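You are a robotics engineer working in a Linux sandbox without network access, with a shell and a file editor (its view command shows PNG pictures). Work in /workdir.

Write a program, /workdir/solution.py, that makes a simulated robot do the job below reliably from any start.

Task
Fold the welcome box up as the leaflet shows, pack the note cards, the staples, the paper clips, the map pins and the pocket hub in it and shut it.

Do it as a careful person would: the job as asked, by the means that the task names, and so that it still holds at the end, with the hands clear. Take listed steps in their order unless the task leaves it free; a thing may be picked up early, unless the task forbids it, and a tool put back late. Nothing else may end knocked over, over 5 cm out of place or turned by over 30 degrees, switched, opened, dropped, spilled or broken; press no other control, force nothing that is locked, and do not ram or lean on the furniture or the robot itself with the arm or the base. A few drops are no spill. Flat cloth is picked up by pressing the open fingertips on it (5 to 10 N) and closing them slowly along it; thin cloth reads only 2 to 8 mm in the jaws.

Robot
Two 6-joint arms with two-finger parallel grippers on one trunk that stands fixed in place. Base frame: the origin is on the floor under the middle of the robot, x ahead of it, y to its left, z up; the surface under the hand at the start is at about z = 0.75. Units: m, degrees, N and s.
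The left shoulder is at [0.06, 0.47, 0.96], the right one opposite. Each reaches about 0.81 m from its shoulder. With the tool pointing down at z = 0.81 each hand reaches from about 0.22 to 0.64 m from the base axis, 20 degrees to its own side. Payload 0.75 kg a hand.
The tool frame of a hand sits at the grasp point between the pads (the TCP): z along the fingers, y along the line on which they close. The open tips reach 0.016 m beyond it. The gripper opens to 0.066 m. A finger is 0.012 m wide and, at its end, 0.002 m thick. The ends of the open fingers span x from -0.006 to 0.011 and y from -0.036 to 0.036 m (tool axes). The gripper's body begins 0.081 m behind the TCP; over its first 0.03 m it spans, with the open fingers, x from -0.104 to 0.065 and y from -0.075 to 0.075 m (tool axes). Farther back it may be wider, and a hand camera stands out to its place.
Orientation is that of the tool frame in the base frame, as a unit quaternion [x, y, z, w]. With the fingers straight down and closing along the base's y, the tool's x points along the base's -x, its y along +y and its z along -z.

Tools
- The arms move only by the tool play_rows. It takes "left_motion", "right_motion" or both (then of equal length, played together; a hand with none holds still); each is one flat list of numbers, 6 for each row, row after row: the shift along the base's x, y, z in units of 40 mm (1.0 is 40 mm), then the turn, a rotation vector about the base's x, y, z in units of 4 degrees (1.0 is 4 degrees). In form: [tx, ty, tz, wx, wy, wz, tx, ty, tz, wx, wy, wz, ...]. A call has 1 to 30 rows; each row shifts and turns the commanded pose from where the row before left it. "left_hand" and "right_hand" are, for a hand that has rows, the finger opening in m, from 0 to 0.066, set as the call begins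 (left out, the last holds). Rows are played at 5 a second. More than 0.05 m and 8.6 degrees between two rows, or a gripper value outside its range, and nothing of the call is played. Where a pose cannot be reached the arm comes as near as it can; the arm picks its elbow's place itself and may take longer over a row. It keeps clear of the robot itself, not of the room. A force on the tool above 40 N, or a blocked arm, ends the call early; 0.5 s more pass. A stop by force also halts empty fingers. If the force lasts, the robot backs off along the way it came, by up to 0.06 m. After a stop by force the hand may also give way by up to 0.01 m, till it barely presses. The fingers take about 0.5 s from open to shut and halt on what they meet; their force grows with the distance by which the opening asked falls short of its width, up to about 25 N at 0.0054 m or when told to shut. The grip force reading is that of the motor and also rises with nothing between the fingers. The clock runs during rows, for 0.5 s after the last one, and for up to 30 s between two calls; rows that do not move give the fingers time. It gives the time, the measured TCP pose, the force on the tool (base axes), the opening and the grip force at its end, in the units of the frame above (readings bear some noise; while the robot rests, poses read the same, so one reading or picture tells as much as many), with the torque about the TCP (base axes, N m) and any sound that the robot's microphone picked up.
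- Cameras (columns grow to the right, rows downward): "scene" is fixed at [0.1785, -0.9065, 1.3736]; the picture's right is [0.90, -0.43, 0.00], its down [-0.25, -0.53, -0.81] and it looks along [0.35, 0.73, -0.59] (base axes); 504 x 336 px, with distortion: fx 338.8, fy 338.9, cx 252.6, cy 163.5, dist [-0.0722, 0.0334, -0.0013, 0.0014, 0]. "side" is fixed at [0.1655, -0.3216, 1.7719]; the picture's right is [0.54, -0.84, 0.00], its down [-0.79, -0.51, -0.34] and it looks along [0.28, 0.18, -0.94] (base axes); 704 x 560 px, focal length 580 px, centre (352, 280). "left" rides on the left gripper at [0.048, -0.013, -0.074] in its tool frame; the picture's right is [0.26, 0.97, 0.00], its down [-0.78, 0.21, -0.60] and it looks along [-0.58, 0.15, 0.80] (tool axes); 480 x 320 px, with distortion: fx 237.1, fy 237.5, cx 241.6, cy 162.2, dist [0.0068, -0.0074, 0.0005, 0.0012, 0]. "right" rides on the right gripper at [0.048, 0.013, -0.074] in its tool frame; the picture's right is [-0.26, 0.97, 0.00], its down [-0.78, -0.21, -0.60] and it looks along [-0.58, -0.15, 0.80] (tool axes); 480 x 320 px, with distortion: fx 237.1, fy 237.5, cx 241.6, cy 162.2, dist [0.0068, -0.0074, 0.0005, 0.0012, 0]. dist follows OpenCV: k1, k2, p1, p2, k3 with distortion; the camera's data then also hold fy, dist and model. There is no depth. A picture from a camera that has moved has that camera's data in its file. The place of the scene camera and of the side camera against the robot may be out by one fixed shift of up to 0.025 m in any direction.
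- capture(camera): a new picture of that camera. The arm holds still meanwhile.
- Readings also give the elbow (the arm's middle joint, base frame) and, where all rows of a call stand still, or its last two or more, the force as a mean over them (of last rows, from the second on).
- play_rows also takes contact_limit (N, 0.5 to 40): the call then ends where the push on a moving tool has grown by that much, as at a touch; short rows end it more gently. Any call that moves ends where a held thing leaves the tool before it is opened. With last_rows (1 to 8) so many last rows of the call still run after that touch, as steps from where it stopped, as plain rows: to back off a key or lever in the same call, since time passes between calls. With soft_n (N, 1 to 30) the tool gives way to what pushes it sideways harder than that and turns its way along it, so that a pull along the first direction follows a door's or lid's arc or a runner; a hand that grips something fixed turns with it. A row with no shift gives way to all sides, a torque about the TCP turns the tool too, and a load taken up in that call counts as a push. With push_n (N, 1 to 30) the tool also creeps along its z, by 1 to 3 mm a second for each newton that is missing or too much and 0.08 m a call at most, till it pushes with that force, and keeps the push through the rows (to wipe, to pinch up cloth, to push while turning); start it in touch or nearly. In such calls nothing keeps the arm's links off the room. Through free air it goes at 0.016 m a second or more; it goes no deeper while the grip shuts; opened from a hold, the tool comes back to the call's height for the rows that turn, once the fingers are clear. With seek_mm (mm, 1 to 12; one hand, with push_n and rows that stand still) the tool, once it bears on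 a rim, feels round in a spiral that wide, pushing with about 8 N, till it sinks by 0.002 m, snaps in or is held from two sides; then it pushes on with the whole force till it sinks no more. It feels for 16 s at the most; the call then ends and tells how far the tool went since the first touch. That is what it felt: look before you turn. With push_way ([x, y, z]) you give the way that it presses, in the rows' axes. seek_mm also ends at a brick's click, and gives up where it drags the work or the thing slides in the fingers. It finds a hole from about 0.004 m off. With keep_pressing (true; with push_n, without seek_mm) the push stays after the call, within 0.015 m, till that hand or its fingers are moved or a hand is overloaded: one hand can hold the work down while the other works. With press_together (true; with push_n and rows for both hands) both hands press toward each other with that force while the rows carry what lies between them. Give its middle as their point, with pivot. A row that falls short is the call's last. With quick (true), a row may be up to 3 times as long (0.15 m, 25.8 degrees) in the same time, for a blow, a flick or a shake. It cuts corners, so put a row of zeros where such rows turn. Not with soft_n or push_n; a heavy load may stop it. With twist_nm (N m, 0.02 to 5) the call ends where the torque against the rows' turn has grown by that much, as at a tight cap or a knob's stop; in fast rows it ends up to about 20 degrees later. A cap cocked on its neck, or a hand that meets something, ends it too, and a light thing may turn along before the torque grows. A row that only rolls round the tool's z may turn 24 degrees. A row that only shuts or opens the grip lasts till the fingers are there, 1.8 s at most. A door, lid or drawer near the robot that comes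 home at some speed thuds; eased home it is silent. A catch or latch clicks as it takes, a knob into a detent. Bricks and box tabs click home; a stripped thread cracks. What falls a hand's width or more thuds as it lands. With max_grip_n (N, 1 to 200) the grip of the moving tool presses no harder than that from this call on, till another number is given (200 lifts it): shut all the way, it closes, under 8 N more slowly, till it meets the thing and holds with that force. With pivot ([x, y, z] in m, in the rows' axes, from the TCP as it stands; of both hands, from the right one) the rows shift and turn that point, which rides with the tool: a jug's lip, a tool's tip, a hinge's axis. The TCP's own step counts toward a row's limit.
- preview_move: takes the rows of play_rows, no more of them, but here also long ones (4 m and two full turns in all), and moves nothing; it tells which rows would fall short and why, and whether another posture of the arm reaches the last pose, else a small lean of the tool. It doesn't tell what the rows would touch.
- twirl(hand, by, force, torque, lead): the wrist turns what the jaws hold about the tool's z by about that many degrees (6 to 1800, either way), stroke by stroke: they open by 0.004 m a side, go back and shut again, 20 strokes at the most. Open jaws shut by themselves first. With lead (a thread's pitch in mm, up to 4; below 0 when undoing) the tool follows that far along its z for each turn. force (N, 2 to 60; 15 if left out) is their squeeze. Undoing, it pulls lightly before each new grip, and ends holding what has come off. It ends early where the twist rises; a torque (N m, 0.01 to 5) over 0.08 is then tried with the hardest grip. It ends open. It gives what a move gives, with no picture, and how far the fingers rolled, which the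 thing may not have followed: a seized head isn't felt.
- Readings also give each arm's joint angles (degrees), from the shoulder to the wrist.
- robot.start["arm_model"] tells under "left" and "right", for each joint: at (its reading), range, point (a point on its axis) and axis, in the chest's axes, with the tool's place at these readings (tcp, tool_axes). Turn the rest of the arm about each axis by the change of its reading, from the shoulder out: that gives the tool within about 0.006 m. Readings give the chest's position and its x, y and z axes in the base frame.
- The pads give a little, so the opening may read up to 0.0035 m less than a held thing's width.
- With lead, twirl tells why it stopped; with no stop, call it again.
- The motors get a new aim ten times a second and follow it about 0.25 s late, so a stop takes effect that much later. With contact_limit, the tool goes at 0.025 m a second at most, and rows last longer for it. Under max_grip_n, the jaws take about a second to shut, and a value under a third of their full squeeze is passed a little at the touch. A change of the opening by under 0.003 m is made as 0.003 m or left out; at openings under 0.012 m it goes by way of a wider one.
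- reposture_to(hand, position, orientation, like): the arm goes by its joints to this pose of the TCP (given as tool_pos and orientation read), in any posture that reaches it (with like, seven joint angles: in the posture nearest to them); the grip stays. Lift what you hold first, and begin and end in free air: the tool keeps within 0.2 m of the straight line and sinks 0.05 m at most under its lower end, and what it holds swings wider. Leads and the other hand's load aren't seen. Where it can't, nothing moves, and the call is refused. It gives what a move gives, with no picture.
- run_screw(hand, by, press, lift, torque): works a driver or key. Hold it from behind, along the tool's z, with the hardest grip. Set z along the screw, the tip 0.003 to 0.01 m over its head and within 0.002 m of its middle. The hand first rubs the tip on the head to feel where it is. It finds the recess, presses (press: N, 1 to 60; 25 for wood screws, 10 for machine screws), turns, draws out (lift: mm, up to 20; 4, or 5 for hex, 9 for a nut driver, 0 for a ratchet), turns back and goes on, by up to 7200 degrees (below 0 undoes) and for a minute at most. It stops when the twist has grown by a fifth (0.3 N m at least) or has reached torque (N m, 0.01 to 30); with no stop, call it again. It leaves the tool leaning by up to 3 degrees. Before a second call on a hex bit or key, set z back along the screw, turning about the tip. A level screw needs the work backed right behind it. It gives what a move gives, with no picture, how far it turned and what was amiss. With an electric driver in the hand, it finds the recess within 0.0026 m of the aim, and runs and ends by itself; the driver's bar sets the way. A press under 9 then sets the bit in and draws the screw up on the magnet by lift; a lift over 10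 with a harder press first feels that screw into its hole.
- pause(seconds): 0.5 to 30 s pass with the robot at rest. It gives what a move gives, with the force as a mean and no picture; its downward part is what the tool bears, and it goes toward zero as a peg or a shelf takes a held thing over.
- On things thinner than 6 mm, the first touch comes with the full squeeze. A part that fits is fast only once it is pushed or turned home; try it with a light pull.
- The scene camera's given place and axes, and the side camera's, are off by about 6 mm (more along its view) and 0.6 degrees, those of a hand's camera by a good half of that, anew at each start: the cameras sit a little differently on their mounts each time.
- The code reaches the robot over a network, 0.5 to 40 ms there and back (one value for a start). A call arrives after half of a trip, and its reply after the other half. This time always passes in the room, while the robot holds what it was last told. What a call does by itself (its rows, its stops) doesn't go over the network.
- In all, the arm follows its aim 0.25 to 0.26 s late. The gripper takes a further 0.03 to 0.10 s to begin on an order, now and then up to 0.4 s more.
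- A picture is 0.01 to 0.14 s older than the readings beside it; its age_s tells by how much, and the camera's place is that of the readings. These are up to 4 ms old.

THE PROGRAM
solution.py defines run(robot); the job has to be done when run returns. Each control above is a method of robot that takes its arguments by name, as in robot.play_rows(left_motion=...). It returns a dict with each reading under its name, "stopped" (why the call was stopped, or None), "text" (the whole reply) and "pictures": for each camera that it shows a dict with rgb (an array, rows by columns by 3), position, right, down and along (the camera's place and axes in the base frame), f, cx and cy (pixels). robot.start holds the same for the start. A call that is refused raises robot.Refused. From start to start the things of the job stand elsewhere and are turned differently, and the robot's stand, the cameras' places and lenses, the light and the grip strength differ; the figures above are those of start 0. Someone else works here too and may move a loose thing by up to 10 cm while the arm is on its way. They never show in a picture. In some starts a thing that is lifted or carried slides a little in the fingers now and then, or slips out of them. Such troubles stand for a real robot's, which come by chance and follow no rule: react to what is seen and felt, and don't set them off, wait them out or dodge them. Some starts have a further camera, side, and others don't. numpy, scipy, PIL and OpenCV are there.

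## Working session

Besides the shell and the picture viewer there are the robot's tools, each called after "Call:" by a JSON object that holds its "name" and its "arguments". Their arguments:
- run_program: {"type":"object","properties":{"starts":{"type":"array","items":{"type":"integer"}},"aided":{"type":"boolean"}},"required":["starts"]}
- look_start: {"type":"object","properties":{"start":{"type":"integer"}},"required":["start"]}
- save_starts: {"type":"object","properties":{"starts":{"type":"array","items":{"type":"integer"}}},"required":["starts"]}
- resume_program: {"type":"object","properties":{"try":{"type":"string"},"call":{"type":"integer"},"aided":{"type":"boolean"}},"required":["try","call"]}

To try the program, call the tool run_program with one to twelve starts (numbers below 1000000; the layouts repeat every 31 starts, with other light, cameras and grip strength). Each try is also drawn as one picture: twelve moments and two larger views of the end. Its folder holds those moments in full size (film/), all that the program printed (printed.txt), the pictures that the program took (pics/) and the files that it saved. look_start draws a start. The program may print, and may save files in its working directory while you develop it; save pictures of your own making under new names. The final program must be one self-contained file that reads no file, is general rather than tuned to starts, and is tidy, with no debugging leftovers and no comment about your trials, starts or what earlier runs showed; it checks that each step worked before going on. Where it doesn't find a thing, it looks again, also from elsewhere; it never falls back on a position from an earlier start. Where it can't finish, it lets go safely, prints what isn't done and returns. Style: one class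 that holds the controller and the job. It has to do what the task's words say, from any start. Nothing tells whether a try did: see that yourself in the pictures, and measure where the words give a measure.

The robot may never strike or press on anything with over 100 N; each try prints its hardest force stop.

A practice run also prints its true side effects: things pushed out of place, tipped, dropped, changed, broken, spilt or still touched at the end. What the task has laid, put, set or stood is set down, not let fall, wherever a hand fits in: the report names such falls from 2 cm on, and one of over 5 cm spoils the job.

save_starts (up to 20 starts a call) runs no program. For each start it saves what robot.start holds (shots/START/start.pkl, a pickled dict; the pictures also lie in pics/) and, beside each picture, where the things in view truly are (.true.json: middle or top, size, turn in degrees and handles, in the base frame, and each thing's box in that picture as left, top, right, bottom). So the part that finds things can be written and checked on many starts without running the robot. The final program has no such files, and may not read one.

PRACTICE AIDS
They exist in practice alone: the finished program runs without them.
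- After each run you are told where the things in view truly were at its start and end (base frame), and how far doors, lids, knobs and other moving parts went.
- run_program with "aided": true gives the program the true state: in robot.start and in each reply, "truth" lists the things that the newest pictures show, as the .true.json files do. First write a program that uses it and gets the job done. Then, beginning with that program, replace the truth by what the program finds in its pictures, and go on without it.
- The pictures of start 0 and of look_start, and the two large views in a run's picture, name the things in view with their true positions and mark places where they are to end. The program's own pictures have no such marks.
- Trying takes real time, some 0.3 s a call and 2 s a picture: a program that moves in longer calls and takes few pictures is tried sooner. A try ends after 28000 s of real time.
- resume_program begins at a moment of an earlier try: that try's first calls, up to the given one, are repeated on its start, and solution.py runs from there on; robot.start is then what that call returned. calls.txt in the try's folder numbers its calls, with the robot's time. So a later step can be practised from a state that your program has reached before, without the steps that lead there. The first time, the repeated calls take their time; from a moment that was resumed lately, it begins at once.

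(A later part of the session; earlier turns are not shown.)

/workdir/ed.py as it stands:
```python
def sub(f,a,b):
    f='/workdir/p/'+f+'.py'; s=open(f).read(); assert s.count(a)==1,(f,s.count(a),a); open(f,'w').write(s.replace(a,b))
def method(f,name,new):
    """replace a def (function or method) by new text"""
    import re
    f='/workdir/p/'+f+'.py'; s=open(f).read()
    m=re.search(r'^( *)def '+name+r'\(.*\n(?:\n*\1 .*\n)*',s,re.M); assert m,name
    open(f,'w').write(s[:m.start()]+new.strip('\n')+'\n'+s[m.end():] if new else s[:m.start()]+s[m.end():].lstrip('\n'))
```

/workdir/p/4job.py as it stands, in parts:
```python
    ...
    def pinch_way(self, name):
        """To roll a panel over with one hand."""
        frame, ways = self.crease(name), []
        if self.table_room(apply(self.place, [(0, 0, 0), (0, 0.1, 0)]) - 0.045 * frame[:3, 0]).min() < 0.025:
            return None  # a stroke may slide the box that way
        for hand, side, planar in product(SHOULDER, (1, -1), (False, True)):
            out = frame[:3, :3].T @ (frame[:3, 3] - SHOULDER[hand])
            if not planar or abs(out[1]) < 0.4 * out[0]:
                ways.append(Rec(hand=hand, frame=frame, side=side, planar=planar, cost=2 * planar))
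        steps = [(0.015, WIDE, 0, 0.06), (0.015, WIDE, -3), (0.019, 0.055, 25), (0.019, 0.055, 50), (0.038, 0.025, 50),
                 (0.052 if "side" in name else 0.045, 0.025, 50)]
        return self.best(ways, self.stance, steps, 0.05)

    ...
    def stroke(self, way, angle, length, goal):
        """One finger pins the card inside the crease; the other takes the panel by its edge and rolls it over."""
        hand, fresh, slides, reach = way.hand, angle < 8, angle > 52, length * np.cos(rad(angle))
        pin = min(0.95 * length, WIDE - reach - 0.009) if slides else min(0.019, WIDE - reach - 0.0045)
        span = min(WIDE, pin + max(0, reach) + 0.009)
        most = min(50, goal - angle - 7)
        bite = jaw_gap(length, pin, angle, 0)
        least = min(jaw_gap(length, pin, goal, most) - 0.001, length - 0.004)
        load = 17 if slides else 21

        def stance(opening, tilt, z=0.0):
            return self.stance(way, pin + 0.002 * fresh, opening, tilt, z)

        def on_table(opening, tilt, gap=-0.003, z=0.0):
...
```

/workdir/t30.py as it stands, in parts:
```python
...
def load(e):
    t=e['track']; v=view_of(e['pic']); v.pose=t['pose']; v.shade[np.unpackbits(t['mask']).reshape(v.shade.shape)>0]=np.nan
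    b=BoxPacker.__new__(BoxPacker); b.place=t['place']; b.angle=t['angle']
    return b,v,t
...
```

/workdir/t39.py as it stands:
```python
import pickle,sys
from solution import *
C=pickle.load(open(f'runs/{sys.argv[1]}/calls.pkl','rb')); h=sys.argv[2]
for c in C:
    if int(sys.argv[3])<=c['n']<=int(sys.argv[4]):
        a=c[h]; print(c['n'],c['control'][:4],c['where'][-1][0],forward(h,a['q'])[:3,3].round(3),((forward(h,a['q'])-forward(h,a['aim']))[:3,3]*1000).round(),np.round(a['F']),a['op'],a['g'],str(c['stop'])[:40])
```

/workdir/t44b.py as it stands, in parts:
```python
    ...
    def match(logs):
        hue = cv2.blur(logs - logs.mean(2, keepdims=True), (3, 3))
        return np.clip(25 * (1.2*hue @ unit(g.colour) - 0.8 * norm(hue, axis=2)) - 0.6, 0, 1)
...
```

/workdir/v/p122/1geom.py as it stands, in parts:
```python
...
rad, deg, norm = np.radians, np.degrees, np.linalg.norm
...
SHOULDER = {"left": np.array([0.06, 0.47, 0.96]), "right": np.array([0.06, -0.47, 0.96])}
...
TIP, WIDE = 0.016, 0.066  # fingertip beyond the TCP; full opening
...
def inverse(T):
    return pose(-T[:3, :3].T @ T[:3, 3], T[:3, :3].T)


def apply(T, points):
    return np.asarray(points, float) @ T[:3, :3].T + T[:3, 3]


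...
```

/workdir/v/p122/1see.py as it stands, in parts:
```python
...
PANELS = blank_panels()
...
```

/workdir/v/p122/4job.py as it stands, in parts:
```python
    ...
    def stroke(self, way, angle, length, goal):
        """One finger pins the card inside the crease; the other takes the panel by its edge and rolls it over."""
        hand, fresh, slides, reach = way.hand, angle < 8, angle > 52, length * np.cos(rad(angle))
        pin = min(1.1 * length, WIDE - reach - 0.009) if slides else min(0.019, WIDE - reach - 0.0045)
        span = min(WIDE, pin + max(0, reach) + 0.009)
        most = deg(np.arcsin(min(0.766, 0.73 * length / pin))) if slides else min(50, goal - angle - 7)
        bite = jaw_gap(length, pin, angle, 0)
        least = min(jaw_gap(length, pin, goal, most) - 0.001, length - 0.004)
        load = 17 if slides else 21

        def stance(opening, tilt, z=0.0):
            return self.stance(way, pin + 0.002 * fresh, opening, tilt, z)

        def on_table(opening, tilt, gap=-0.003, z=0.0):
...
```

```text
truly, at the start (base frame, m): welcome box middle [0.338, -0.164, 0.751], turned -178.0 degrees; note cards middle [0.526, 0.102, 0.763], turned -126.0 degrees; welcome box inside top [0.338, -0.166, 0.753], turned -178.0 degrees; staples middle [0.477, 0.178, 0.762], turned -41.0 degrees; paper clips middle [0.437, 0.126, 0.764], turned -36.0 degrees; map pins middle [0.404, 0.243, 0.764], turned -43.0 degrees; pocket hub middle [0.363, 0.189, 0.762], turned -37.0 degrees; goods tray middle [0.45, 0.164, 0.754], turned -129.0 degrees; welcome box front wall middle [0.334, -0.059, 0.751], turned to -0.0 degrees (shut 90.0, open 0.0); welcome box wall top middle [0.333, -0.031, 0.751], turned to -0.0 degrees (shut 90.0, open 0.0); welcome box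 right front ear middle [0.209, -0.062, 0.751], turned to -0.0 degrees (shut 90.0, open 0.0); welcome box inner wall middle [0.332, -0.004, 0.751], turned to 0.0 degrees (shut 90.0, open 0.0); welcome box right side middle [0.213, -0.169, 0.751], turned to 0.0 degrees (shut 90.0, open 0.0); welcome box left front ear middle [0.46, -0.052, 0.751], turned to -0.0 degrees (shut 90.0, open 0.0); welcome box left side middle [0.464, -0.16, 0.751], turned to 0.0 degrees (shut 90.0, open 0.0); welcome box back wall middle [0.342, -0.27, 0.751], turned to -0.0 degrees (shut 90.0, open 0.0)
truly, at the end (base frame, m): welcome box middle [0.354, -0.046, 0.751], turned 170.0 degrees; note cards middle [0.353, -0.054, 0.762], turned -99.0 degrees; welcome box inside top [0.353, -0.047, 0.753], turned 170.0 degrees; staples middle [0.301, -0.018, 0.761], turned -100.0 degrees; paper clips middle [0.412, -0.03, 0.763], turned -100.0 degrees; map pins middle [0.291, -0.076, 0.763], turned 78.0 degrees; pocket hub middle [0.401, -0.093, 0.761], turned -101.0 degrees; welcome box back wall middle [0.34, -0.127, 0.776], turned to 87.4 degrees (shut 90.0, open 0.0); welcome box left back ear middle [0.413, -0.135, 0.775], turned to 91.1 degrees (shut 90.0, open 0.0); goods tray middle [0.456, 0.165, 0.754], turned -128.0 degrees; welcome box right back ear middle [0.267, -0.11, 0.775], turned to 90.5 degrees (shut 90.0, open 0.0); welcome box lid middle [0.352, -0.053, 0.8], turned to 92.3 degrees (shut 90.0, open 0.0); welcome box left lid wing middle [0.447, -0.066, 0.781], turned to 93.5 degrees (shut 90.0, open 0.0); welcome box left side middle [0.453, -0.063, 0.776], turned to 91.6 degrees (shut 90.0, open 0.0); welcome box wall top middle [0.367, 0.032, 0.799], turned to 93.5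 degrees (shut 90.0, open 0.0); welcome box right lid wing middle [0.259, -0.033, 0.782], turned to 95.5 degrees (shut 90.0, open 0.0)
truly, parts that move: welcome box front wall turns from 90 (shut) to 0 (open) degrees: -0 at the start, -3.8 to 90.9 on the way, 89.4 at the end; welcome box wall top turns from 90 (shut) to 0 (open) degrees: -0 at the start, -0 to 98.7 on the way, 93.5 at the end; welcome box right front ear turns from 90 (shut) to 0 (open) degrees: -0 at the start, -66.5 to 148.1 on the way, 89.6 at the end; welcome box inner wall turns from 90 (shut) to 0 (open) degrees: 0 at the start, -1.1 to 109.9 on the way, 85.7 at the end; welcome box right side turns from 90 (shut) to 0 (open) degrees: 0 at the start, 0 to 156.5 on the way, 91.2 at the end; welcome box left front ear turns from 90 (shut) to 0 (open) degrees: -0 at the start, -63.9 to 148.1 on the way, 89.6 at the end; welcome box left side turns from 90 (shut) to 0 (open) degrees: 0 at the start, 0 to 155.4 on the way, 91.6 at the end; welcome box back wall turns from 90 (shut) to 0 (open) degrees: -0 at the start, -1.1 to 90.6 on the way, 87.4 at the end

start 206: the program ran to its end; ended at 2120 s after 1033 calls; force stops 0; side effects: none; picture: runs/123_start206/film.png
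truly, at the start (base frame, m): welcome box middle [0.481, -0.191, 0.751], turned 179.0 degrees; note cards middle [0.42, 0.151, 0.763], turned 70.0 degrees; welcome box inside top [0.481, -0.193, 0.753], turned 179.0 degrees; staples middle [0.489, 0.092, 0.762], turned 155.0 degrees; paper clips middle [0.512, 0.153, 0.764], turned 160.0 degrees; map pins middle [0.577, 0.051, 0.764], turned 153.0 degrees; pocket hub middle [0.601, 0.114, 0.762], turned 159.0 degrees; goods tray middle [0.51, 0.113, 0.754], turned 67.0 degrees; welcome box right front ear middle [0.359, -0.081, 0.751], turned to -0.0 degrees (shut 90.0, open 0.0); welcome box right side middle [0.356, -0.188, 0.751], turned to 0.0 degrees (shut 90.0, open 0.0); welcome box inner wall middle [0.485, -0.031, 0.751], turned to -0.0 degrees (shut 90.0, open 0.0); welcome box wall top middle [0.485, -0.058, 0.751], turned to -0.0 degrees (shut 90.0, open 0.0); welcome box right back ear middle [0.354, -0.293, 0.751], turned to 0.0 degrees (shut 90.0, open 0.0); welcome box front wall middle [0.484, -0.085, 0.751], turned to -0.0 degrees (shut 90.0, open 0.0); welcome box back wall middle [0.479, -0.297, 0.751], turned to -0.0 degrees (shut 90.0, open 0.0); welcome box left front ear middle [0.609, -0.087, 0.751], turned to -0.0 degrees (shut 90.0, open 0.0)
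truly, at the end (base frame, m): welcome box middle [0.379, -0.065, 0.751], turned -179.0 degrees; note cards middle [0.377, -0.074, 0.762], turned 91.0 degrees; welcome box inside top [0.379, -0.067, 0.753], turned -179.0 degrees; staples middle [0.324, -0.04, 0.761], turned 90.0 degrees; paper clips middle [0.437, -0.042, 0.763], turned 95.0 degrees; map pins middle [0.326, -0.11, 0.763], turned 90.0 degrees; pocket hub middle [0.436, -0.099, 0.761], turned 94.0 degrees; welcome box back wall middle [0.38, -0.148, 0.776], turned to 87.5 degrees (shut 90.0, open 0.0); welcome box right back ear middle [0.306, -0.144, 0.775], turned to 90.9 degrees (shut 90.0, open 0.0); welcome box left back ear middle [0.454, -0.143, 0.775], turned to 90.2 degrees (shut 90.0, open 0.0); welcome box lid middle [0.379, -0.072, 0.799], turned to 93.0 degrees (shut 90.0, open 0.0); welcome box right lid wing middle [0.284, -0.07, 0.78], turned to 94.8 degrees (shut 90.0, open 0.0); welcome box right side middle [0.278, -0.066, 0.776], turned to 91.6 degrees (shut 90.0, open 0.0); goods tray middle [0.511, 0.114, 0.754], turned 67.0 degrees; welcome box left lid wing middle [0.475, -0.068, 0.78], turned to 95.4 degrees (shut 90.0, open 0.0); welcome box left side middle [0.481, -0.064, 0.776], turned to 90.1 degrees (shut 90.0, open 0.0)
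truly, parts that move: welcome box right front ear turns from 90 (shut) to 0 (open) degrees: -0 at the start, -67.8 to 147 on the way, 89.6 at the end; welcome box right side turns from 90 (shut) to 0 (open) degrees: 0 at the start, 0 to 156.9 on the way, 91.6 at the end; welcome box inner wall turns from 90 (shut) to 0 (open) degrees: -0 at the start, -0.7 to 108.9 on the way, 87.9 at the end; welcome box wall top turns from 90 (shut) to 0 (open) degrees: -0 at the start, -0 to 98.6 on the way, 91.3 at the end; welcome box right back ear turns from 90 (shut) to 0 (open) degrees: 0 at the start, -67.8 to 154.5 on the way, 90.9 at the end; welcome box front wall turns from 90 (shut) to 0 (open) degrees: -0 at the start, -3.7 to 90.8 on the way, 89.4 at the end; welcome box back wall turns from 90 (shut) to 0 (open) degrees: -0 at the start, -1.1 to 90.6 on the way, 87.5 at the end; welcome box left front ear turns from 90 (shut) to 0 (open) degrees: -0 at the start, -60.9 to 147.3 on the way, 89.6 at the end

start 207: the program ran to its end; ended at 2043 s after 993 calls; force stops 0; side effects: none; picture: runs/123_start207/film.png
truly, at the start (base frame, m): welcome box middle [0.474, -0.243, 0.751], turned -166.0 degrees; note cards middle [0.385, 0.15, 0.763], turned 96.0 degrees; welcome box inside top [0.474, -0.244, 0.753], turned -166.0 degrees; staples middle [0.472, 0.127, 0.762], turned -179.0 degrees; paper clips middle [0.467, 0.192, 0.764], turned -174.0 degrees; map pins middle [0.57, 0.128, 0.764], turned 179.0 degrees; pocket hub middle [0.564, 0.195, 0.762], turned -175.0 degrees; welcome box right front ear middle [0.326, -0.168, 0.751], turned to -0.0 degrees (shut 90.0, open 0.0); goods tray middle [0.483, 0.155, 0.754], turned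 93.0 degrees; welcome box inner wall middle [0.436, -0.087, 0.751], turned to -0.0 degrees (shut 90.0, open 0.0); welcome box wall top middle [0.442, -0.113, 0.751], turned to -0.0 degrees (shut 90.0, open 0.0); welcome box front wall middle [0.449, -0.14, 0.751], turned to -0.0 degrees (shut 90.0, open 0.0); welcome box right side middle [0.352, -0.273, 0.751], turned to 0.0 degrees (shut 90.0, open 0.0); welcome box left front ear middle [0.57, -0.109, 0.751], turned to -0.0 degrees (shut 90.0, open 0.0); welcome box right back ear middle [0.377, -0.375, 0.751], turned to 0.0 degrees (shut 90.0, open 0.0); welcome box left side middle [0.596, -0.213, 0.751], turned to 0.0 degrees (shut 90.0, open 0.0)
truly, at the end (base frame, m): welcome box middle [0.381, -0.026, 0.751], turned -180.0 degrees; note cards middle [0.379, -0.033, 0.762], turned 91.0 degrees; welcome box inside top [0.381, -0.027, 0.753], turned -180.0 degrees; staples middle [0.326, 0.002, 0.761], turned 88.0 degrees; paper clips middle [0.438, 0.005, 0.763], turned -89.0 degrees; map pins middle [0.327, -0.066, 0.763], turned 91.0 degrees; pocket hub middle [0.436, -0.059, 0.761], turned 88.0 degrees; welcome box back wall middle [0.381, -0.108, 0.776], turned to 87.5 degrees (shut 90.0, open 0.0); welcome box right back ear middle [0.307, -0.104, 0.775], turned to 90.3 degrees (shut 90.0, open 0.0); goods tray middle [0.486, 0.153, 0.754], turned 92.0 degrees; welcome box left back ear middle [0.455, -0.103, 0.775], turned to 90.6 degrees (shut 90.0, open 0.0); welcome box wall top middle [0.38, 0.053, 0.799], turned to 93.6 degrees (shut 90.0, open 0.0); welcome box front wall middle [0.38, 0.056, 0.776], turned to 89.4 degrees (shut 90.0, open 0.0); welcome box right front ear middle [0.309, 0.052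, 0.775], turned to 89.6 degrees (shut 90.0, open 0.0); welcome box inner wall middle [0.38, 0.049, 0.776], turned to 85.6 degrees (shut 90.0, open 0.0); welcome box lid flap middle [0.38, 0.044, 0.778], turned to 86.6 degrees (shut 90.0, open 0.0)
truly, parts that move: welcome box right front ear turns from 90 (shut) to 0 (open) degrees: -0 at the start, -66.9 to 148.1 on the way, 89.6 at the end; welcome box inner wall turns from 90 (shut) to 0 (open) degrees: -0 at the start, -1 to 110.2 on the way, 85.6 at the end; welcome box wall top turns from 90 (shut) to 0 (open) degrees: -0 at the start, -0.4 to 98.7 on the way, 93.6 at the end; welcome box front wall turns from 90 (shut) to 0 (open) degrees: -0 at the start, -4.6 to 91 on the way, 89.4 at the end; welcome box right side turns from 90 (shut) to 0 (open) degrees: 0 at the start, 0 to 156.9 on the way, 91.6 at the end; welcome box left front ear turns from 90 (shut) to 0 (open) degrees: -0 at the start, -58.6 to 146.9 on the way, 89.6 at the end; welcome box right back ear turns from 90 (shut) to 0 (open) degrees: 0 at the start, -66.9 to 154 on the way, 90.3 at the end; welcome box left side turns from 90 (shut) to 0 (open) degrees: 0 at the start, 0 to 154 on the way, 91.5 at the end

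start 210: the program ran to its end; ended at 2152 s after 1013 calls; force stops 1, the hardest at 40 N; side effects: none; picture: runs/123_start210/film.png
truly, at the start (base frame, m): welcome box middle [0.368, -0.076, 0.751], turned -174.0 degrees; note cards middle [0.414, 0.18, 0.763], turned -162.0 degrees; welcome box inside top [0.369, -0.078, 0.753], turned -174.0 degrees; staples middle [0.42, 0.27, 0.762], turned -77.0 degrees; paper clips middle [0.357, 0.251, 0.764], turned -72.0 degrees; map pins middle [0.399, 0.365, 0.764], turned -79.0 degrees; pocket hub middle [0.334, 0.346, 0.762], turned -73.0 degrees; welcome box front wall middle [0.356, 0.029, 0.751], turned to -0.0 degrees (shut 90.0, open 0.0); welcome box wall top middle [0.353, 0.056, 0.751], turned to -0.0 degrees (shut 90.0, open 0.0); welcome box inner wall middle [0.35, 0.083, 0.751], turned to 0.0 degrees (shut 90.0, open 0.0); welcome box right front ear middle [0.231, 0.016, 0.751], turned to -0.0 degrees (shut 90.0, open 0.0); welcome box left front ear middle [0.481, 0.045, 0.751], turned to -0.0 degrees (shut 90.0, open 0.0); welcome box right side middle [0.243, -0.09, 0.751], turned to 0.0 degrees (shut 90.0, open 0.0); welcome box left side middle [0.493, -0.062, 0.751], turned to 0.0 degrees (shut 90.0, open 0.0); welcome box back wall middle [0.38, -0.181, 0.751], turned to -0.0 degrees (shut 90.0, open 0.0); welcome box right back ear middle [0.256, -0.195, 0.751], turned to 0.0 degrees (shut 90.0, open 0.0)
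truly, at the end (base frame, m): welcome box middle [0.431, 0.011, 0.751], turned -177.0 degrees; note cards middle [0.43, 0.002, 0.762], turned -87.0 degrees; welcome box inside top [0.431, 0.009, 0.753], turned -177.0 degrees; staples middle [0.373, 0.034, 0.761], turned -88.0 degrees; paper clips middle [0.481, 0.041, 0.763], turned -88.0 degrees; map pins middle [0.381, -0.032, 0.763], turned -85.0 degrees; pocket hub middle [0.488, -0.023, 0.761], turned -87.0 degrees; goods tray middle [0.39, 0.274, 0.754], turned -165.0 degrees; welcome box wall top middle [0.427, 0.089, 0.799], turned to 90.7 degrees (shut 90.0, open 0.0); welcome box right front ear middle [0.355, 0.085, 0.775], turned to 89.6 degrees (shut 90.0, open 0.0); welcome box front wall middle [0.426, 0.092, 0.776], turned to 89.4 degrees (shut 90.0, open 0.0); welcome box right back ear middle [0.361, -0.071, 0.775], turned to 90.7 degrees (shut 90.0, open 0.0); welcome box inner wall middle [0.427, 0.085, 0.776], turned to 88.4 degrees (shut 90.0, open 0.0); welcome box lid flap middle [0.427, 0.081, 0.781], turned to 87.5 degrees (shut 90.0, open 0.0); welcome box back wall middle [0.435, -0.072, 0.776], turned to 87.4 degrees (shut 90.0, open 0.0); box leaflet middle [0.668, -0.18, 0.883], turned -92.0 degrees
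truly, parts that move: welcome box front wall turns from 90 (shut) to 0 (open) degrees: -0 at the start, -2.5 to 90.9 on the way, 89.4 at the end; welcome box wall top turns from 90 (shut) to 0 (open) degrees: -0 at the start, -0.1 to 98.5 on the way, 90.7 at the end; welcome box inner wall turns from 90 (shut) to 0 (open) degrees: 0 at the start, -0.9 to 110.1 on the way, 88.4 at the end; welcome box right front ear turns from 90 (shut) to 0 (open) degrees: -0 at the start, -78.9 to 148.4 on the way, 89.6 at the end; welcome box left front ear turns from 90 (shut) to 0 (open) degrees: -0 at the start, -50.1 to 147.3 on the way, 89.6 at the end; welcome box right side turns from 90 (shut) to 0 (open) degrees: 0 at the start, 0 to 161.7 on the way, 91.6 at the end; welcome box left side turns from 90 (shut) to 0 (open) degrees: 0 at the start, 0 to 152.1 on the way, 91.3 at the end; welcome box back wall turns from 90 (shut) to 0 (open) degrees: -0 at the start, -2.3 to 90.6 on the way, 87.4 at the end

start 212: the program ran to its end; ended at 1950 s after 960 calls; force stops 0; side effects: none; picture: runs/123_start212/film.png
truly, at the start (base frame, m): welcome box middle [0.417, -0.141, 0.751], turned 164.0 degrees; note cards middle [0.497, 0.24, 0.763], turned -95.0 degrees; welcome box inside top [0.416, -0.143, 0.753], turned 164.0 degrees; staples middle [0.416, 0.28, 0.762], turned -10.0 degrees; paper clips middle [0.408, 0.214, 0.764], turned -5.0 degrees; map pins middle [0.32, 0.298, 0.764], turned -12.0 degrees; pocket hub middle [0.313, 0.23, 0.762], turned -6.0 degrees; goods tray middle [0.4, 0.254, 0.754], turned -98.0 degrees; welcome box right front ear middle [0.325, -0.004, 0.751], turned to -0.0 degrees (shut 90.0, open 0.0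); welcome box right side middle [0.296, -0.107, 0.751], turned to 0.0 degrees (shut 90.0, open 0.0); welcome box front wall middle [0.445, -0.039, 0.751], turned to -0.0 degrees (shut 90.0, open 0.0); welcome box right back ear middle [0.268, -0.208, 0.751], turned to 0.0 degrees (shut 90.0, open 0.0); welcome box wall top middle [0.453, -0.013, 0.751], turned to -0.0 degrees (shut 90.0, open 0.0); welcome box inner wall middle [0.46, 0.013, 0.751], turned to -0.0 degrees (shut 90.0, open 0.0); welcome box back wall middle [0.388, -0.243, 0.751], turned to -0.0 degrees (shut 90.0, open 0.0); welcome box right lid wing middle [0.249, -0.311, 0.751], turned to 0.0 degrees (shut 90.0, open 0.0)
truly, at the end (base frame, m): welcome box middle [0.419, 0.006, 0.751], turned -177.0 degrees; note cards middle [0.414, 0.002, 0.762], turned -87.0 degrees; welcome box inside top [0.419, 0.005, 0.753], turned -177.0 degrees; staples middle [0.36, 0.027, 0.761], turned -89.0 degrees; paper clips middle [0.473, 0.036, 0.763], turned 95.0 degrees; map pins middle [0.364, -0.033, 0.763], turned 94.0 degrees; pocket hub middle [0.477, -0.025, 0.761], turned 92.0 degrees; goods tray middle [0.4, 0.248, 0.754], turned -97.0 degrees; welcome box wall top middle [0.415, 0.085, 0.799], turned to 93.7 degrees (shut 90.0, open 0.0); welcome box right front ear middle [0.343, 0.081, 0.775], turned to 89.6 degrees (shut 90.0, open 0.0); welcome box right back ear middle [0.349, -0.076, 0.775], turned to 90.4 degrees (shut 90.0, open 0.0); welcome box front wall middle [0.414, 0.088, 0.776], turned to 89.4 degrees (shut 90.0, open 0.0); welcome box lid flap middle [0.415, 0.076, 0.792], turned to 90.1 degrees (shut 90.0, open 0.0); welcome box inner wall middle [0.415, 0.081, 0.775], turned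 to 85.4 degrees (shut 90.0, open 0.0); welcome box back wall middle [0.424, -0.076, 0.776], turned to 87.0 degrees (shut 90.0, open 0.0); welcome box left front ear middle [0.486, 0.089, 0.775], turned to 89.6 degrees (shut 90.0, open 0.0)
truly, parts that move: welcome box right front ear turns from 90 (shut) to 0 (open) degrees: -0 at the start, -53.1 to 148 on the way, 89.6 at the end; welcome box right side turns from 90 (shut) to 0 (open) degrees: 0 at the start, 0 to 153 on the way, 91.3 at the end; welcome box front wall turns from 90 (shut) to 0 (open) degrees: -0 at the start, -4.9 to 90.8 on the way, 89.4 at the end; welcome box right back ear turns from 90 (shut) to 0 (open) degrees: 0 at the start, -53 to 153.6 on the way, 90.4 at the end; welcome box wall top turns from 90 (shut) to 0 (open) degrees: -0 at the start, -0.2 to 98.6 on the way, 93.7 at the end; welcome box inner wall turns from 90 (shut) to 0 (open) degrees: -0 at the start, -1.1 to 109.9 on the way, 85.4 at the end; welcome box back wall turns from 90 (shut) to 0 (open) degrees: -0 at the start, -1 to 90.6 on the way, 87 at the end; welcome box right lid wing turns from 90 (shut) to 0 (open) degrees: 0 at the start, 0 to 163.7 on the way, 93.9 at the end

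start 213: the program ran to its end; ended at 2211 s after 1095 calls; force stops 0; side effects: none; picture: runs/123_start213/film.png
truly, at the start (base frame, m): welcome box middle [0.397, -0.236, 0.751], turned -168.0 degrees; note cards middle [0.43, 0.074, 0.763], turned -171.0 degrees; welcome box inside top [0.397, -0.237, 0.753], turned -168.0 degrees; staples middle [0.449, 0.163, 0.762], turned -86.0 degrees; paper clips middle [0.384, 0.154, 0.764], turned -81.0 degrees; map pins middle [0.443, 0.26, 0.764], turned -88.0 degrees; pocket hub middle [0.376, 0.251, 0.762], turned -82.0 degrees; welcome box front wall middle [0.375, -0.132, 0.751], turned to -0.0 degrees (shut 90.0, open 0.0); welcome box wall top middle [0.369, -0.106, 0.751], turned to -0.0 degrees (shut 90.0, open 0.0); welcome box inner wall middle [0.364, -0.079, 0.751], turned to 0.0 degrees (shut 90.0, open 0.0); welcome box right front ear middle [0.252, -0.157, 0.751], turned to -0.0 degrees (shut 90.0, open 0.0); welcome box right side middle [0.274, -0.262, 0.751], turned to 0.0 degrees (shut 90.0, open 0.0); welcome box left front ear middle [0.497, -0.105, 0.751], turned to -0.0 degrees (shut 90.0, open 0.0); welcome box left side middle [0.52, -0.21, 0.751], turned to 0.0 degrees (shut 90.0, open 0.0); goods tray middle [0.42, 0.172, 0.754], turned -174.0 degrees; welcome box back wall middle [0.419, -0.339, 0.751], turned to -0.0 degrees (shut 90.0, open 0.0)
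truly, at the end (base frame, m): welcome box middle [0.338, -0.094, 0.751], turned -176.0 degrees; note cards middle [0.337, -0.101, 0.762], turned 93.0 degrees; welcome box inside top [0.338, -0.096, 0.753], turned -176.0 degrees; staples middle [0.279, -0.074, 0.761], turned -87.0 degrees; paper clips middle [0.389, -0.062, 0.763], turned -87.0 degrees; map pins middle [0.285, -0.138, 0.763], turned -86.0 degrees; pocket hub middle [0.395, -0.131, 0.761], turned -86.0 degrees; welcome box back wall middle [0.344, -0.177, 0.776], turned to 87.4 degrees (shut 90.0, open 0.0); welcome box right back ear middle [0.27, -0.178, 0.775], turned to 89.8 degrees (shut 90.0, open 0.0); welcome box left back ear middle [0.418, -0.167, 0.775], turned to 89.5 degrees (shut 90.0, open 0.0); goods tray middle [0.42, 0.172, 0.754], turned -174.0 degrees; welcome box lid middle [0.338, -0.102, 0.8], turned to 92.3 degrees (shut 90.0, open 0.0); welcome box right lid wing middle [0.243, -0.106, 0.782], turned to 95.9 degrees (shut 90.0, open 0.0); welcome box right side middle [0.237, -0.102, 0.776], turned to 91.5 degrees (shut 90.0, open 0.0); welcome box left lid wing middle [0.433, -0.091, 0.782], turned to 97.1 degrees (shut 90.0, open 0.0); welcome box left side middle [0.439, -0.087, 0.776], turned to 91.1 degrees (shut 90.0, open 0.0)
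truly, parts that move: welcome box front wall turns from 90 (shut) to 0 (open) degrees: -0 at the start, -5.5 to 90.9 on the way, 89.4 at the end; welcome box wall top turns from 90 (shut) to 0 (open) degrees: -0 at the start, -0.1 to 99.1 on the way, 91 at the end; welcome box inner wall turns from 90 (shut) to 0 (open) degrees: 0 at the start, -1.1 to 109.9 on the way, 88.1 at the end; welcome box right front ear turns from 90 (shut) to 0 (open) degrees: -0 at the start, -78.9 to 147.8 on the way, 89.6 at the end; welcome box right side turns from 90 (shut) to 0 (open) degrees: 0 at the start, 0 to 162.1 on the way, 91.5 at the end; welcome box left front ear turns from 90 (shut) to 0 (open) degrees: -0 at the start, -78.9 to 146.9 on the way, 89.6 at the end; welcome box left side turns from 90 (shut) to 0 (open) degrees: 0 at the start, 0 to 161.8 on the way, 91.1 at the end; welcome box back wall turns from 90 (shut) to 0 (open) degrees: -0 at the start, -1.1 to 90.6 on the way, 87.4 at the end
```

```bash
cd /workdir; ./oo 123; cat runs/123_*/printed.txt | head
```

```text
== 123_start174 rs:-1,30,58,78,82,85,96 ls:16,41,67,82,82,96 lbe:92 rbe:92 lfe:86 (442 rfe+7) (452 rfe+7) rfe:83,86 wt:16 [clicks 2] llw:36,65,97 rlw:20,53,94 lf:40,51 [lid 91 1.0 0.31] [END @ 0.383 -0.035 192 fw=89 wt=91 rs=92 lfe=90 bw=87 rlw=94 l=92 lbe=91 clicks 2] [real 2227 cpu 137 sim 2086.5 calls 1030] unsure 4
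== 123_start194 ls:16,39,63,78,90 rs:16,45,70,92 lbe:92 rbe:91 lfe:87 rfe:85 wt:15 [clicks 2] llw:19,58,97 rlw:32,65,95 lf:17,45,48,58 [910  pocket hub slipped pack/pack/carry] [lid 89 0.99 0.36] [END @ 0.345 -0.227 342 rs=92 fw=89 wt=93 iw=86 rlw=95 l=89 lf=89 llw=97 ls=92 lfe=90 clicks 2] [real 2565 cpu 436 sim 2188.4 calls 1004] unsure 4
== 123_start198 ls:26,55,77,88 rs:20,46,67,89 lbe:92 rbe:92 lfe:85 (321 rfe+9) rfe:85 wt:15 [clicks 2] llw:19,58,98 rlw:2,23,58,96 lf:38,60 [lid 91 1.0 0.29] [END @ 0.413 -0.002 164 rs=92 rfe=90 fw=89 bw=87 wt=90 iw=89 lf=88 lbe=90 clicks 2] [real 1928 cpu 122 sim 1878.4 calls 906] unsure 5
== 123_start199 rs:0,23,47,70,86,92 ls:26,48,69,90 lbe:93 rbe:93 lfe:87 rfe:86 wt:17 [clicks 2] llw:35,61,96 rlw:16,53,95 lf:1,32,57 [lid 91 0.99 0.31] [END @ 0.321 -0.067 179 rs=91 rbe=90 bw=87 ls=92 rlw=96 l=92 llw=96 lbe=90 clicks 2] [real 2051 cpu 120 sim 1959.2 calls 943] unsure 2
== 123_start200 ls:17,41,66,89 rs:26,58,79,80,96 lbe:92 rbe:92 lfe:86 rfe:85 wt:14,21 [clicks 2] llw:22,47,70,96 rlw:29,60,97 lf:7,38,58 [lid 90 0.99 0.3] [END @ 0.394 0.022 187 rfe=90 fw=89 rbe=90 wt=92 iw=87 bw=87 lfe=90 lf=89 clicks 2] [real 2056 cpu 134 sim 1936.4 calls 945] unsure 4
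== 123_start203 rs:25,49,69,90 ls:1,33,59,80,90 lbe:92 rbe:92 lfe:87 rfe:85 (413 wt+13 iw-17) wt:17 (423 wt+13) (447 wt+14 iw-19) (456 wt+14 iw-19) [clicks 2] (508 4.6,-6.1mm) llw:35,64,98 rlw:41,69,96 lf:42,56 [lid 91 1.0 0.3] [END @ 0.397 0.009 185 lbe=90 bw=87 lf=88 lfe=90 rbe=90 iw=88 wt=91 fw=89 rfe=90 clicks 2] [real 1999 cpu 110 sim 1903.2 calls 939] unsure 0
== 123_start204 ls:23,49,69,90 rs:0,3,30,57,83,91 lbe:92 rbe:92 lfe:86 rfe:86 wt:16 [clicks 2] llw:17,53,94 rlw:40,66,94 lf:40,51 (749 -5.9,-1.9mm) (749 -5.9,-1.9mm) [826  pocket hub slipped pack/pack/carry] [lid 91 0.99 0.31] [END @ 0.354 -0.046 170 wt=94 ls=92 bw=87 l=92 rlw=96 llw=94 rbe=90 lbe=91 clicks 2] [real 1985 cpu 125 sim 1878.8 calls 920] unsure 5
== 123_start206 ls:18,36,61,77,88 rs:26,49,70,92 lbe:93 rbe:93 lfe:86 rfe:86 wt:12,20 [clicks 2] llw:18,38,64 (648 2.9,8.1mm) (648 2.9,8.1mm) llw:96 rlw:23,57,95 lf:1,9,41,58 [930  paper clips moved pack/pack/carry] [lid 91 0.99 0.3] [END @ 0.379 -0.065 181 rs=92 rbe=91 bw=88 rlw=95 l=93 llw=95 lbe=90 ls=90 clicks 2] [real 2176 cpu 148 sim 2119.9 calls 1033] unsure 5
== 123_start207 ls:20,39,64,82,89 rs:-2,31,56,75,92 lbe:93 rbe:92 lfe:85 rfe:86 wt:15 [clicks 2] llw:36,58,96 rlw:6,39,64,97 lf:39,58 [884  note cards slipped pack/pack/carry] [lid 91 0.99 0.3] [END @ 0.381 -0.026 180 rfe=90 iw=86 wt=94 fw=89 rbe=90 bw=88 lf=87 lbe=91 clicks 2] [real 2106 cpu 127 sim 2043.2 calls 993] unsure 1
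== 123_start210 ls:19,39,67,90 rs:3,28,56,80,83,96 lbe:93 rbe:92 lfe:86 rfe:86 wt:8,17 [clicks 2] llw:29,54,100 rlw:16,53,96 lf:38,60 [802 STOP row 4 (left hand): 40 N] [802   raise_back/travel/play] [861  staples didn't come to lie in the box pack/pack] [952 NOTE right hand out of reach, approached as far as the arm can : row 1 (row 1: the arm is stretched; short by 0.004 m and 0.0 ] [952   shut/sweep_lid/travel/play] [lid 91 0.99 0.29] [END @ 0.431 0.011 183 fw=89 wt=91 iw=88 rfe=90 bw=87 rbe=91 lf=88 clicks 2] [real 2235 cpu 152 sim 2152.2 calls 1013] unsure 4
== 123_start212 ls:15,39,65,90 rs:14,40,66,91 lbe:93 rbe:92 lfe:85 rfe:85 wt:9,16 [clicks 2] llw:6 (564 llw-14) llw:22,59,98 rlw:2,26,55,95 lf:6,30,58 [lid 87 0.99 0.29] [END @ 0.419 0.006 183 rfe=90 fw=89 rbe=90 wt=94 iw=85 bw=87 lf=90 lfe=90 clicks 2] [real 2060 cpu 134 sim 1949.8 calls 960] unsure 4
== 123_start213 ls:22,47,68,82,83,95 rs:31,61,80,84,97 lbe:92 rbe:92 lfe:86 rfe:87 wt:16 [clicks 2] (605 llw-16) llw:25,55,97 (686 rlw+16) rlw:16,3,3,7,45,71,95 lf:2,28,54 [962  map pins moved pack/pack/carry] [lid 91 0.99 0.31] [END @ 0.338 -0.094 184 rs=92 ls=91 bw=87 rbe=90 rlw=96 l=92 llw=97 lbe=90 clicks 2] [real 2265 cpu 142 sim 2210.8 calls 1095] unsure 5
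```

```bash
cd /workdir && cat > t52.py <<'E'
from lib import *
import re
for r in sorted(glob.glob('runs/'+sys.argv[1]+'_*')):
    L=pickle.load(open(r+'/log.pkl','rb')); T={e['tag']:e for e in L}; tag=None; prev={}; C=pickle.load(open(r+'/calls.pkl','rb'))
    for l in open(r+'/out.txt'):
        if m:=re.match(r'(\d+) (look|face)',l): tag=m[1]
        if m:=re.match(r'(.*side) hold (\d+) set (\S+)',l):
            n=m[1]; e=T[tag]; t=e['truth'][n]['now']
            if prev.get(n,0)>63:
                R=[c for c in C if c['n']<int(tag) and c['where'][-1][0]=='roll']; R=[c for c in R if c['n']>R[-1]['n']-10]
                h=min(SHOULDER,key=lambda h:R[0][h]['ff'][2])
                print(r[14:],round(prev[n]),'->',round(t),'hold',m[2],' '.join(f"{c[h]['op']*1000:.1f}/{c[h]['g']:.0f}{'!' if c['stop'] else ''}" for c in R))
            prev[n]=float(m[3])
E
python3 t52.py 123 | sort -k2 -n; python3 t39.py 123_start210 left 795 806;  python3 t39.py 123_start210 right 797 803; sed -n '/^79[0-9]/,/MARK raising the back/p' runs/123_start210/out.txt
```

```text
207 64 -> 83 hold 156 40.0/0 34.0/0 27.8/0 22.9/5! 22.9/4! 22.9/6! 22.9/4! 22.9/5!
212 65 -> 90 hold 156 42.1/0 33.9/0 27.7/0 23.0/4! 23.0/5! 23.0/4! 22.2/2 19.5/8 17.5/12 16.0/5
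200 66 -> 90 hold 156 40.3/0 34.6/0 28.1/0 22.0/3 20.1/8 17.9/12 16.0/3
212 66 -> 91 hold 156 40.2/0 34.3/0 27.3/0 23.8/1! 22.2/0 22.2/0 19.5/7 17.2/10 15.6/4
174 67 -> 82 hold 156 40.7/0 35.5/0 29.0/0 24.4/5! 24.4/4! 24.1/4! 24.4/4! 24.4/4!
198 67 -> 89 hold 156 40.6/0 35.6/0 29.0/0 23.6/0 20.0/5 13.8/2! 15.8/10 15.8/9 15.0/6
210 67 -> 90 hold 156 40.7/0 35.2/0 28.1/0 22.1/4 20.0/8 17.3/9 16.1/4
213 68 -> 83 hold 156 41.2/0 35.1/0 29.4/0 24.5/4! 24.5/5! 24.5/5! 24.4/4! 24.4/4!
199 69 -> 91 hold 156 36.0/0 29.5/0 25.7/1! 24.2/1 20.8/9 17.0/3! 17.4/2! 17.0/2! 16.1/0 16.1/0
203 69 -> 91 hold 156 35.4/0 29.6/0 25.0/4! 24.8/4! 24.8/4! 24.8/4! 24.0/2 20.2/10 17.9/11 16.8/4
204 69 -> 91 hold 156 40.5/0 35.6/0 30.1/0 25.4/2! 23.6/1 20.3/7 17.1/8 15.7/0
194 70 -> 91 hold 156 42.5/0 35.9/0 29.6/0 24.6/5! 23.8/3 21.1/6 16.4/1! 16.0/1 16.0/0
199 70 -> 86 hold 156 35.7/0 29.8/0 26.0/2! 24.5/0 24.2/0 21.7/6! 20.5/4! 20.8/5! 20.8/4! 20.8/4!
206 70 -> 92 hold 156 41.2/0 36.1/0 30.1/0 25.1/6! 24.4/3 20.7/6 17.3/1! 15.4/0 15.4/0
207 75 -> 92 hold 156 44.0/0 39.2/0 32.6/0 28.1/1 22.9/7 19.2/2! 18.5/2! 17.8/0 17.8/0
198 77 -> 89 hold 156 45.4/0 39.8/0 33.1/0 27.8/0 22.9/5 19.7/10 18.5/1
206 77 -> 90 hold 156 45.1/0 39.8/0 33.6/0 26.9/2 23.0/6 19.6/3! 18.9/3! 18.9/3! 18.9/3! 18.9/3!
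174 78 -> 83 hold 156 44.1/0 39.5/0 33.6/0 28.8/3! 28.8/3! 28.6/3! 28.6/3! 28.6/3!
194 78 -> 91 hold 156 44.9/0 39.8/0 33.1/0 28.1/4! 27.7/2 23.4/5 18.7/5 17.5/0
200 79 -> 80 hold 156 45.2/0 40.7/0 33.8/0 27.4/0 22.0/0 18.2/0 18.2/0
200 80 -> 96 hold 170 45.2/0 38.8/0 33.1/0 25.8/4 19.4/12 14.4/18 14.4/18
203 80 -> 90 hold 156 44.3/0 39.7/0 32.8/0 26.7/0 22.6/4 19.8/8 18.7/2
210 80 -> 83 hold 156 44.4/0 38.6/0 32.9/0 28.8/3! 28.8/3! 28.8/2! 28.8/3! 28.8/2!
213 80 -> 83 hold 156 44.8/0 39.1/0 33.2/0 28.6/5! 28.4/4! 28.6/4! 28.4/4! 28.6/4!
174 82 -> 84 hold 156 45.4/0 39.1/0 33.4/0 29.0/5! 29.0/4! 28.8/4! 28.8/4! 28.8/4!
174 82 -> 85 hold 170 44.1/0 39.3/0 33.4/0 27.1/5! 25.2/3! 25.2/3! 25.2/3! 25.2/3!
174 82 -> 96 hold 170 45.1/0 39.9/0 32.8/0 25.8/4 18.9/12 13.9/21 13.7/20
207 82 -> 89 hold 156 39.2/0 33.7/0 26.6/1 23.3/6 18.9/3! 19.2/3! 19.2/3! 19.2/4! 18.1/0 18.1/0
213 82 -> 84 hold 156 45.1/0 39.9/0 33.3/0 28.6/4! 28.6/3! 28.6/4! 28.4/4! 28.4/3!
204 83 -> 92 hold 156 44.8/0 39.4/0 33.8/0 27.5/0 23.0/8 19.1/3! 18.7/2! 17.6/0 17.5/0
210 83 -> 96 hold 170 45.3/0 38.4/0 33.4/0 25.8/4 17.3/8 14.5/20 14.5/20
213 83 -> 96 hold 170 44.9/0 39.6/0 34.0/0 26.7/6! 25.3/2! 24.5/0 16.0/8 13.9/24 13.9/24
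213 84 -> 97 hold 170 44.7/0 38.6/0 33.5/0 25.8/1! 24.2/0 16.4/10 12.9/30 12.7/29
174 85 -> 97 hold 170 44.1/0 39.9/0 32.8/0 25.0/3! 23.5/0 16.0/6 13.0/26 13.0/26
199 86 -> 92 hold 156 45.0/0 38.7/0 33.2/0 26.4/0 21.7/0! 20.8/0 16.7/5 18.0/0
795 capt snap [0.355 0.075 0.978] [ 0. -2.  1.] [-2.  2.  0.] 0.066 0.0 None
796 play travel [0.356 0.074 0.978] [ 0. -3.  1.] [-3.  4. -1.] 0.066 0.1 None
797 play travel [ 0.408 -0.007  0.839] [-1.  1. -1.] [-3.  2.  2.] 0.02 0.0 None
798 play travel [ 0.41  -0.008  0.791] [ 1. -0.  1.] [-0. -1.  2.] 0.02 0.0 None
799 play hold_down [ 0.41  -0.011  0.779] [ 1. -3.  8.] [-5.  4. 10.] 0.02 0.0 None
800 play press [ 0.41  -0.011  0.777] [ 1. -3.  7.] [ 2. -1. 14.] 0.02 0.0 None
801 play press [ 0.409 -0.009  0.776] [-0. -1.  6.] [ 2. -1. 19.] 0.02 0.1 None
802 play travel [ 0.408 -0.007  0.772] [-1.  1.  1.] [-1.  1.  2.] 0.02 0.1 stopped in row 4 (left hand): the force 
803 play back_off [ 0.408 -0.006  0.772] [0. 0. 0.] [-1.  1.  0.] 0.0322 0.0 None
804 play back_off [0.406 0.023 0.812] [ 1. -0.  1.] [ 3. -3. -3.] 0.0322 0.0 None
805 play let_go [0.406 0.024 0.853] [1. 1. 1.] [-0. -1. -2.] 0.0322 0.1 None
806 play travel [0.406 0.024 0.853] [1. 1. 1.] [ 0.  0. -2.] 0.0322 0.0 None
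797 play travel [ 0.329 -0.425  0.974] [ 1. -2. -2.] [4. 2. 1.] 0.0658 0.0 None
798 play travel [ 0.329 -0.425  0.974] [ 1. -2. -2.] [3. 2. 1.] 0.0658 0.1 None
799 play hold_down [ 0.329 -0.425  0.974] [ 1. -2. -2.] [4. 1. 0.] 0.0658 0.0 None
800 play press [ 0.329 -0.425  0.974] [ 1. -2. -2.] [4. 1. 1.] 0.0658 0.1 None
801 play press [ 0.329 -0.425  0.974] [ 1. -2. -2.] [3. 1. 1.] 0.0658 0.1 None
802 play travel [ 0.33  -0.422  0.973] [-113.  -95.   73.] [ 3. -0.  1.] 0.0658 0.1 stopped in row 4 (left hand): the force 
803 play back_off [ 0.33  -0.422  0.973] [-0. -0. -0.] [ 3. -0.  1.] 0.0658 0.1 None
793 face r  53 0.82 err 0.2 0.6 0.0 rs-3 @ 0.441 -0.005 175  bw=12 rlw=95 l=-1
795 look l  64 0.74 err 0.4 -1.0 0.0 rs-3 rfe-4 lfe-4 @ 0.441 -0.005 175 
802 STOP row 4 (left hand):  40 N 
802 TROUBLE the right arm stopped raise_back/travel/play
807 look r  61 0.77 err 0.0 -0.2 -0.0 rs-3 rfe-4 lfe-4 @ 0.44 -0.012 176 
824 look r UNSURE 38 0.73 err -1.5 -0.4 -0.3 rs-3 @ 0.442 -0.013 176  bw=37 lf=60 l=0
826 look r  49 0.77 err 0.6 -0.1 -0.0 rs-3 @ 0.442 -0.013 176 
MARK raising the back wall 826 t 1751.5
```

```bash
cd /workdir && python3 - <<'E'
from ed import *
sub('4job','''        pin = min(0.95 * length, WIDE - reach - 0.009) if slides else min(0.019, WIDE - reach - 0.0045)
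''','''        deepest = length * (1.1 if length > 0.044 else 0.95)
        pin = min(deepest, WIDE - reach - 0.009) if slides else min(0.019, WIDE - reach - 0.0045)
''')
sub('4job','most = min(50, goal - angle - 7)','most = deg(np.arcsin(min(0.766, 0.73 * length / pin))) if slides else min(50, goal - angle - 7)')
sub('4job','''(0.052 if "side" in name else 0.045, 0.025, 50)]''','''(0.057, 0.025, 46) if "side" in name else (0.045, 0.025, 50)]''')
from lib import *
for name in ('left side','left lid wing','lid flap'): print(apply(inverse(PANELS[name].crease), np.c_[PANELS[name].outline, PANELS[name].outline[:, 0]])[:, 0].max())
E
sed -n '/MARK packing the map/,/MARK packing the stap/p' runs/123_start210/out.txt; python3 t39.py 123_start210 right 949 956;  sed -n '/^68[0-9]/,/^75/p' runs/123_start213/out.txt; grep -B3 -A6 slipped runs/123_*/out.txt | cut -c10-150
```

```text
0.04749999999999999
0.040200000000000014
0.03870000000000001
MARK packing the map pins 846 t 1795.1
848 spot s 0.68 1.3 -4.6 0.2 
carry left -2 [10.  0.]
850 spot s 0.80 0.4 0.3 0.2 
861 look l  45 0.76 err -0.2 -0.3 -0.1 rfe-4 lfe-4 @ 0.44 -0.014 177 
861 spot s 0.49 -9.8 -12.8 -85.9 in [ 57. -28.  11.] 89 t0
861 TROUBLE the staples didn't come to lie in the box pack/pack
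864 look r  44 0.78 err -0.7 -0.1 0.0 @ 0.44 -0.014 177 
866 spot s 0.69 0.3 0.9 -0.9 in [ 57. -28.  11.] 89 t0
MARK packing the staples 866 t 1838.4
949 play travel [ 0.41  -0.007  0.957] [-1. -1. -8.] [-1. -2. -1.] 0.066 0.0 None
950 play travel [ 0.41  -0.007  0.957] [-1. -1. -8.] [-2. -2. -1.] 0.066 0.0 None
951 play sweep_lid [ 0.41  -0.007  0.957] [-1. -1. -8.] [-1. -1. -2.] 0.066 0.1 None
952 play travel [ 0.41  -0.006  0.968] [-45. 297.  18.] [0. 0. 0.] 0.0196 0.0 None
953 play back_off [ 0.41  -0.007  0.968] [-0. -1.  0.] [-1. -2. -1.] 0.0196 0.0 None
954 play back_off [ 0.41  -0.007  0.968] [-0. -1.  0.] [-2. -2.  1.] 0.0196 0.0 None
955 play let_go [ 0.41  -0.007  0.968] [-0. -1.  0.] [-3. -3.  0.] 0.0196 0.1 None
956 play travel [ 0.342 -0.414  0.975] [14. 10. -0.] [2. 1. 1.] 0.0196 0.2 None
686 look r  65 0.80 err -1.7 0.5 0.2 rs-3 rfe-3 rlw+16 @ 0.46 -0.09 173 
right lid wing hold 161 set 15.8 score -7
709 look r UNSURE 63 0.78 err -1.3 1.1 -0.0 rs-3 rfe-3 rlw+30 @ 0.462 -0.091 173 
711 face r  65 0.81 err 0.2 0.5 -0.3 rs-3 rlw+21 @ 0.462 -0.091 173 
713 look l  76 0.77 err 0.0 -0.2 -0.0 rs-3 rfe-3 rlw+3 lfe-4 @ 0.462 -0.091 173 
right lid wing hold 161 set 2.7 score -7
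731 look r UNSURE 63 0.77 err -1.3 1.0 -0.1 rs-3 rfe-3 rlw+22 @ 0.464 -0.091 173 
733 face r  88 0.92 err -0.7 0.8 -0.1 rs-3 rfe-3 rlw+13 lfe-4 @ 0.464 -0.091 173 
735 look l  78 0.77 err -0.2 0.9 -0.4 rs-3 rfe-3 rlw+3 lfe-4 @ 0.464 -0.091 173 
right lid wing hold 161 set 3.1 score -7
753 look r UNSURE 61 0.76 err -1.3 1.0 0.2 rs-3 rfe-3 rlw+15 @ 0.464 -0.091 172  rlw=4
start194/out.txt-903 spot ph 1.01 0.3 -0.7 -0.2 
start194/out.txt-carry right -2 [-10.   0.]
start194/out.txt-906 spot ph 0.82 0.6 0.3 -2.2 
start194/out.txt:910 TROUBLE the pocket hub slipped pack/pack/carry
start194/out.txt-915 look r  30 0.61 err -0.9 -0.3 0.2 wt-3 iw+4 rfe-5 ls-3 @ 0.335 -0.166 184 
start194/out.txt-915 look r  30 0.61 err -0.9 -0.3 0.2 wt-3 iw+4 rfe-5 ls-3 @ 0.335 -0.166 184 
start194/out.txt-917 spot ph 0.86 0.8 1.0 -1.2 
start194/out.txt-919 spot ph 0.90 1.9 1.9 0.8 
start194/out.txt-carry right -15 [-29.   0.]
start194/out.txt-923 spot ph 0.93 0.8 0.0 -1.2 

start204/out.txt-carry left -10 [-29.   0.]
start204/out.txt-820 spot ph 0.69 1.6 -2.9 0.7 
start204/out.txt-825 gave
start204/out.txt:826 TROUBLE the pocket hub slipped pack/pack/carry
start204/out.txt-831 look r UNSURE 17 0.31 err 1.8 -10.2 0.1 wt-4 iw+4 lfe-3 @ 0.366 -0.052 194  l=0
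start204/out.txt-831 look r UNSURE 18 0.31 err 1.8 -10.2 0.1 wt-4 iw+4 lfe-3 @ 0.366 -0.052 194 
start204/out.txt-833 look r  39 0.62 err 1.0 -0.0 -0.4 wt-4 iw+4 lfe-3 @ 0.366 -0.052 194 
start204/out.txt-833 look r  39 0.62 err 1.0 -0.0 -0.4 wt-4 iw+4 lfe-3 @ 0.366 -0.052 194 
start204/out.txt-835 spot ph 0.88 0.2 0.9 -0.3 
start204/out.txt-shift to [ 0.325 -0.028] 193

start207/out.txt-870 spot nc 0.72 -2.8 0.6 -0.2 
start207/out.txt-carry left -5 [29.  0.]
start207/out.txt-874 spot nc 0.65 -2.0 1.7 -0.2 
start207/out.txt:884 TROUBLE the note cards slipped pack/pack/carry
start207/out.txt-889 look r  38 0.66 err -1.0 -0.3 -0.1 wt-4 iw+4 rfe-3 lfe-5 @ 0.419 -0.053 190 
start207/out.txt-889 look r  33 0.65 err -1.0 -0.2 -0.1 wt-4 iw+4 rfe-3 lfe-5 @ 0.419 -0.053 190 
start207/out.txt-891 spot nc 0.64 -1.5 1.5 0.8 
start207/out.txt-893 spot nc 0.77 -2.4 0.3 0.8 
start207/out.txt-carry left -4 [29.  0.]
start207/out.txt-897 spot nc 0.66 -2.4 1.3 0.8 
```

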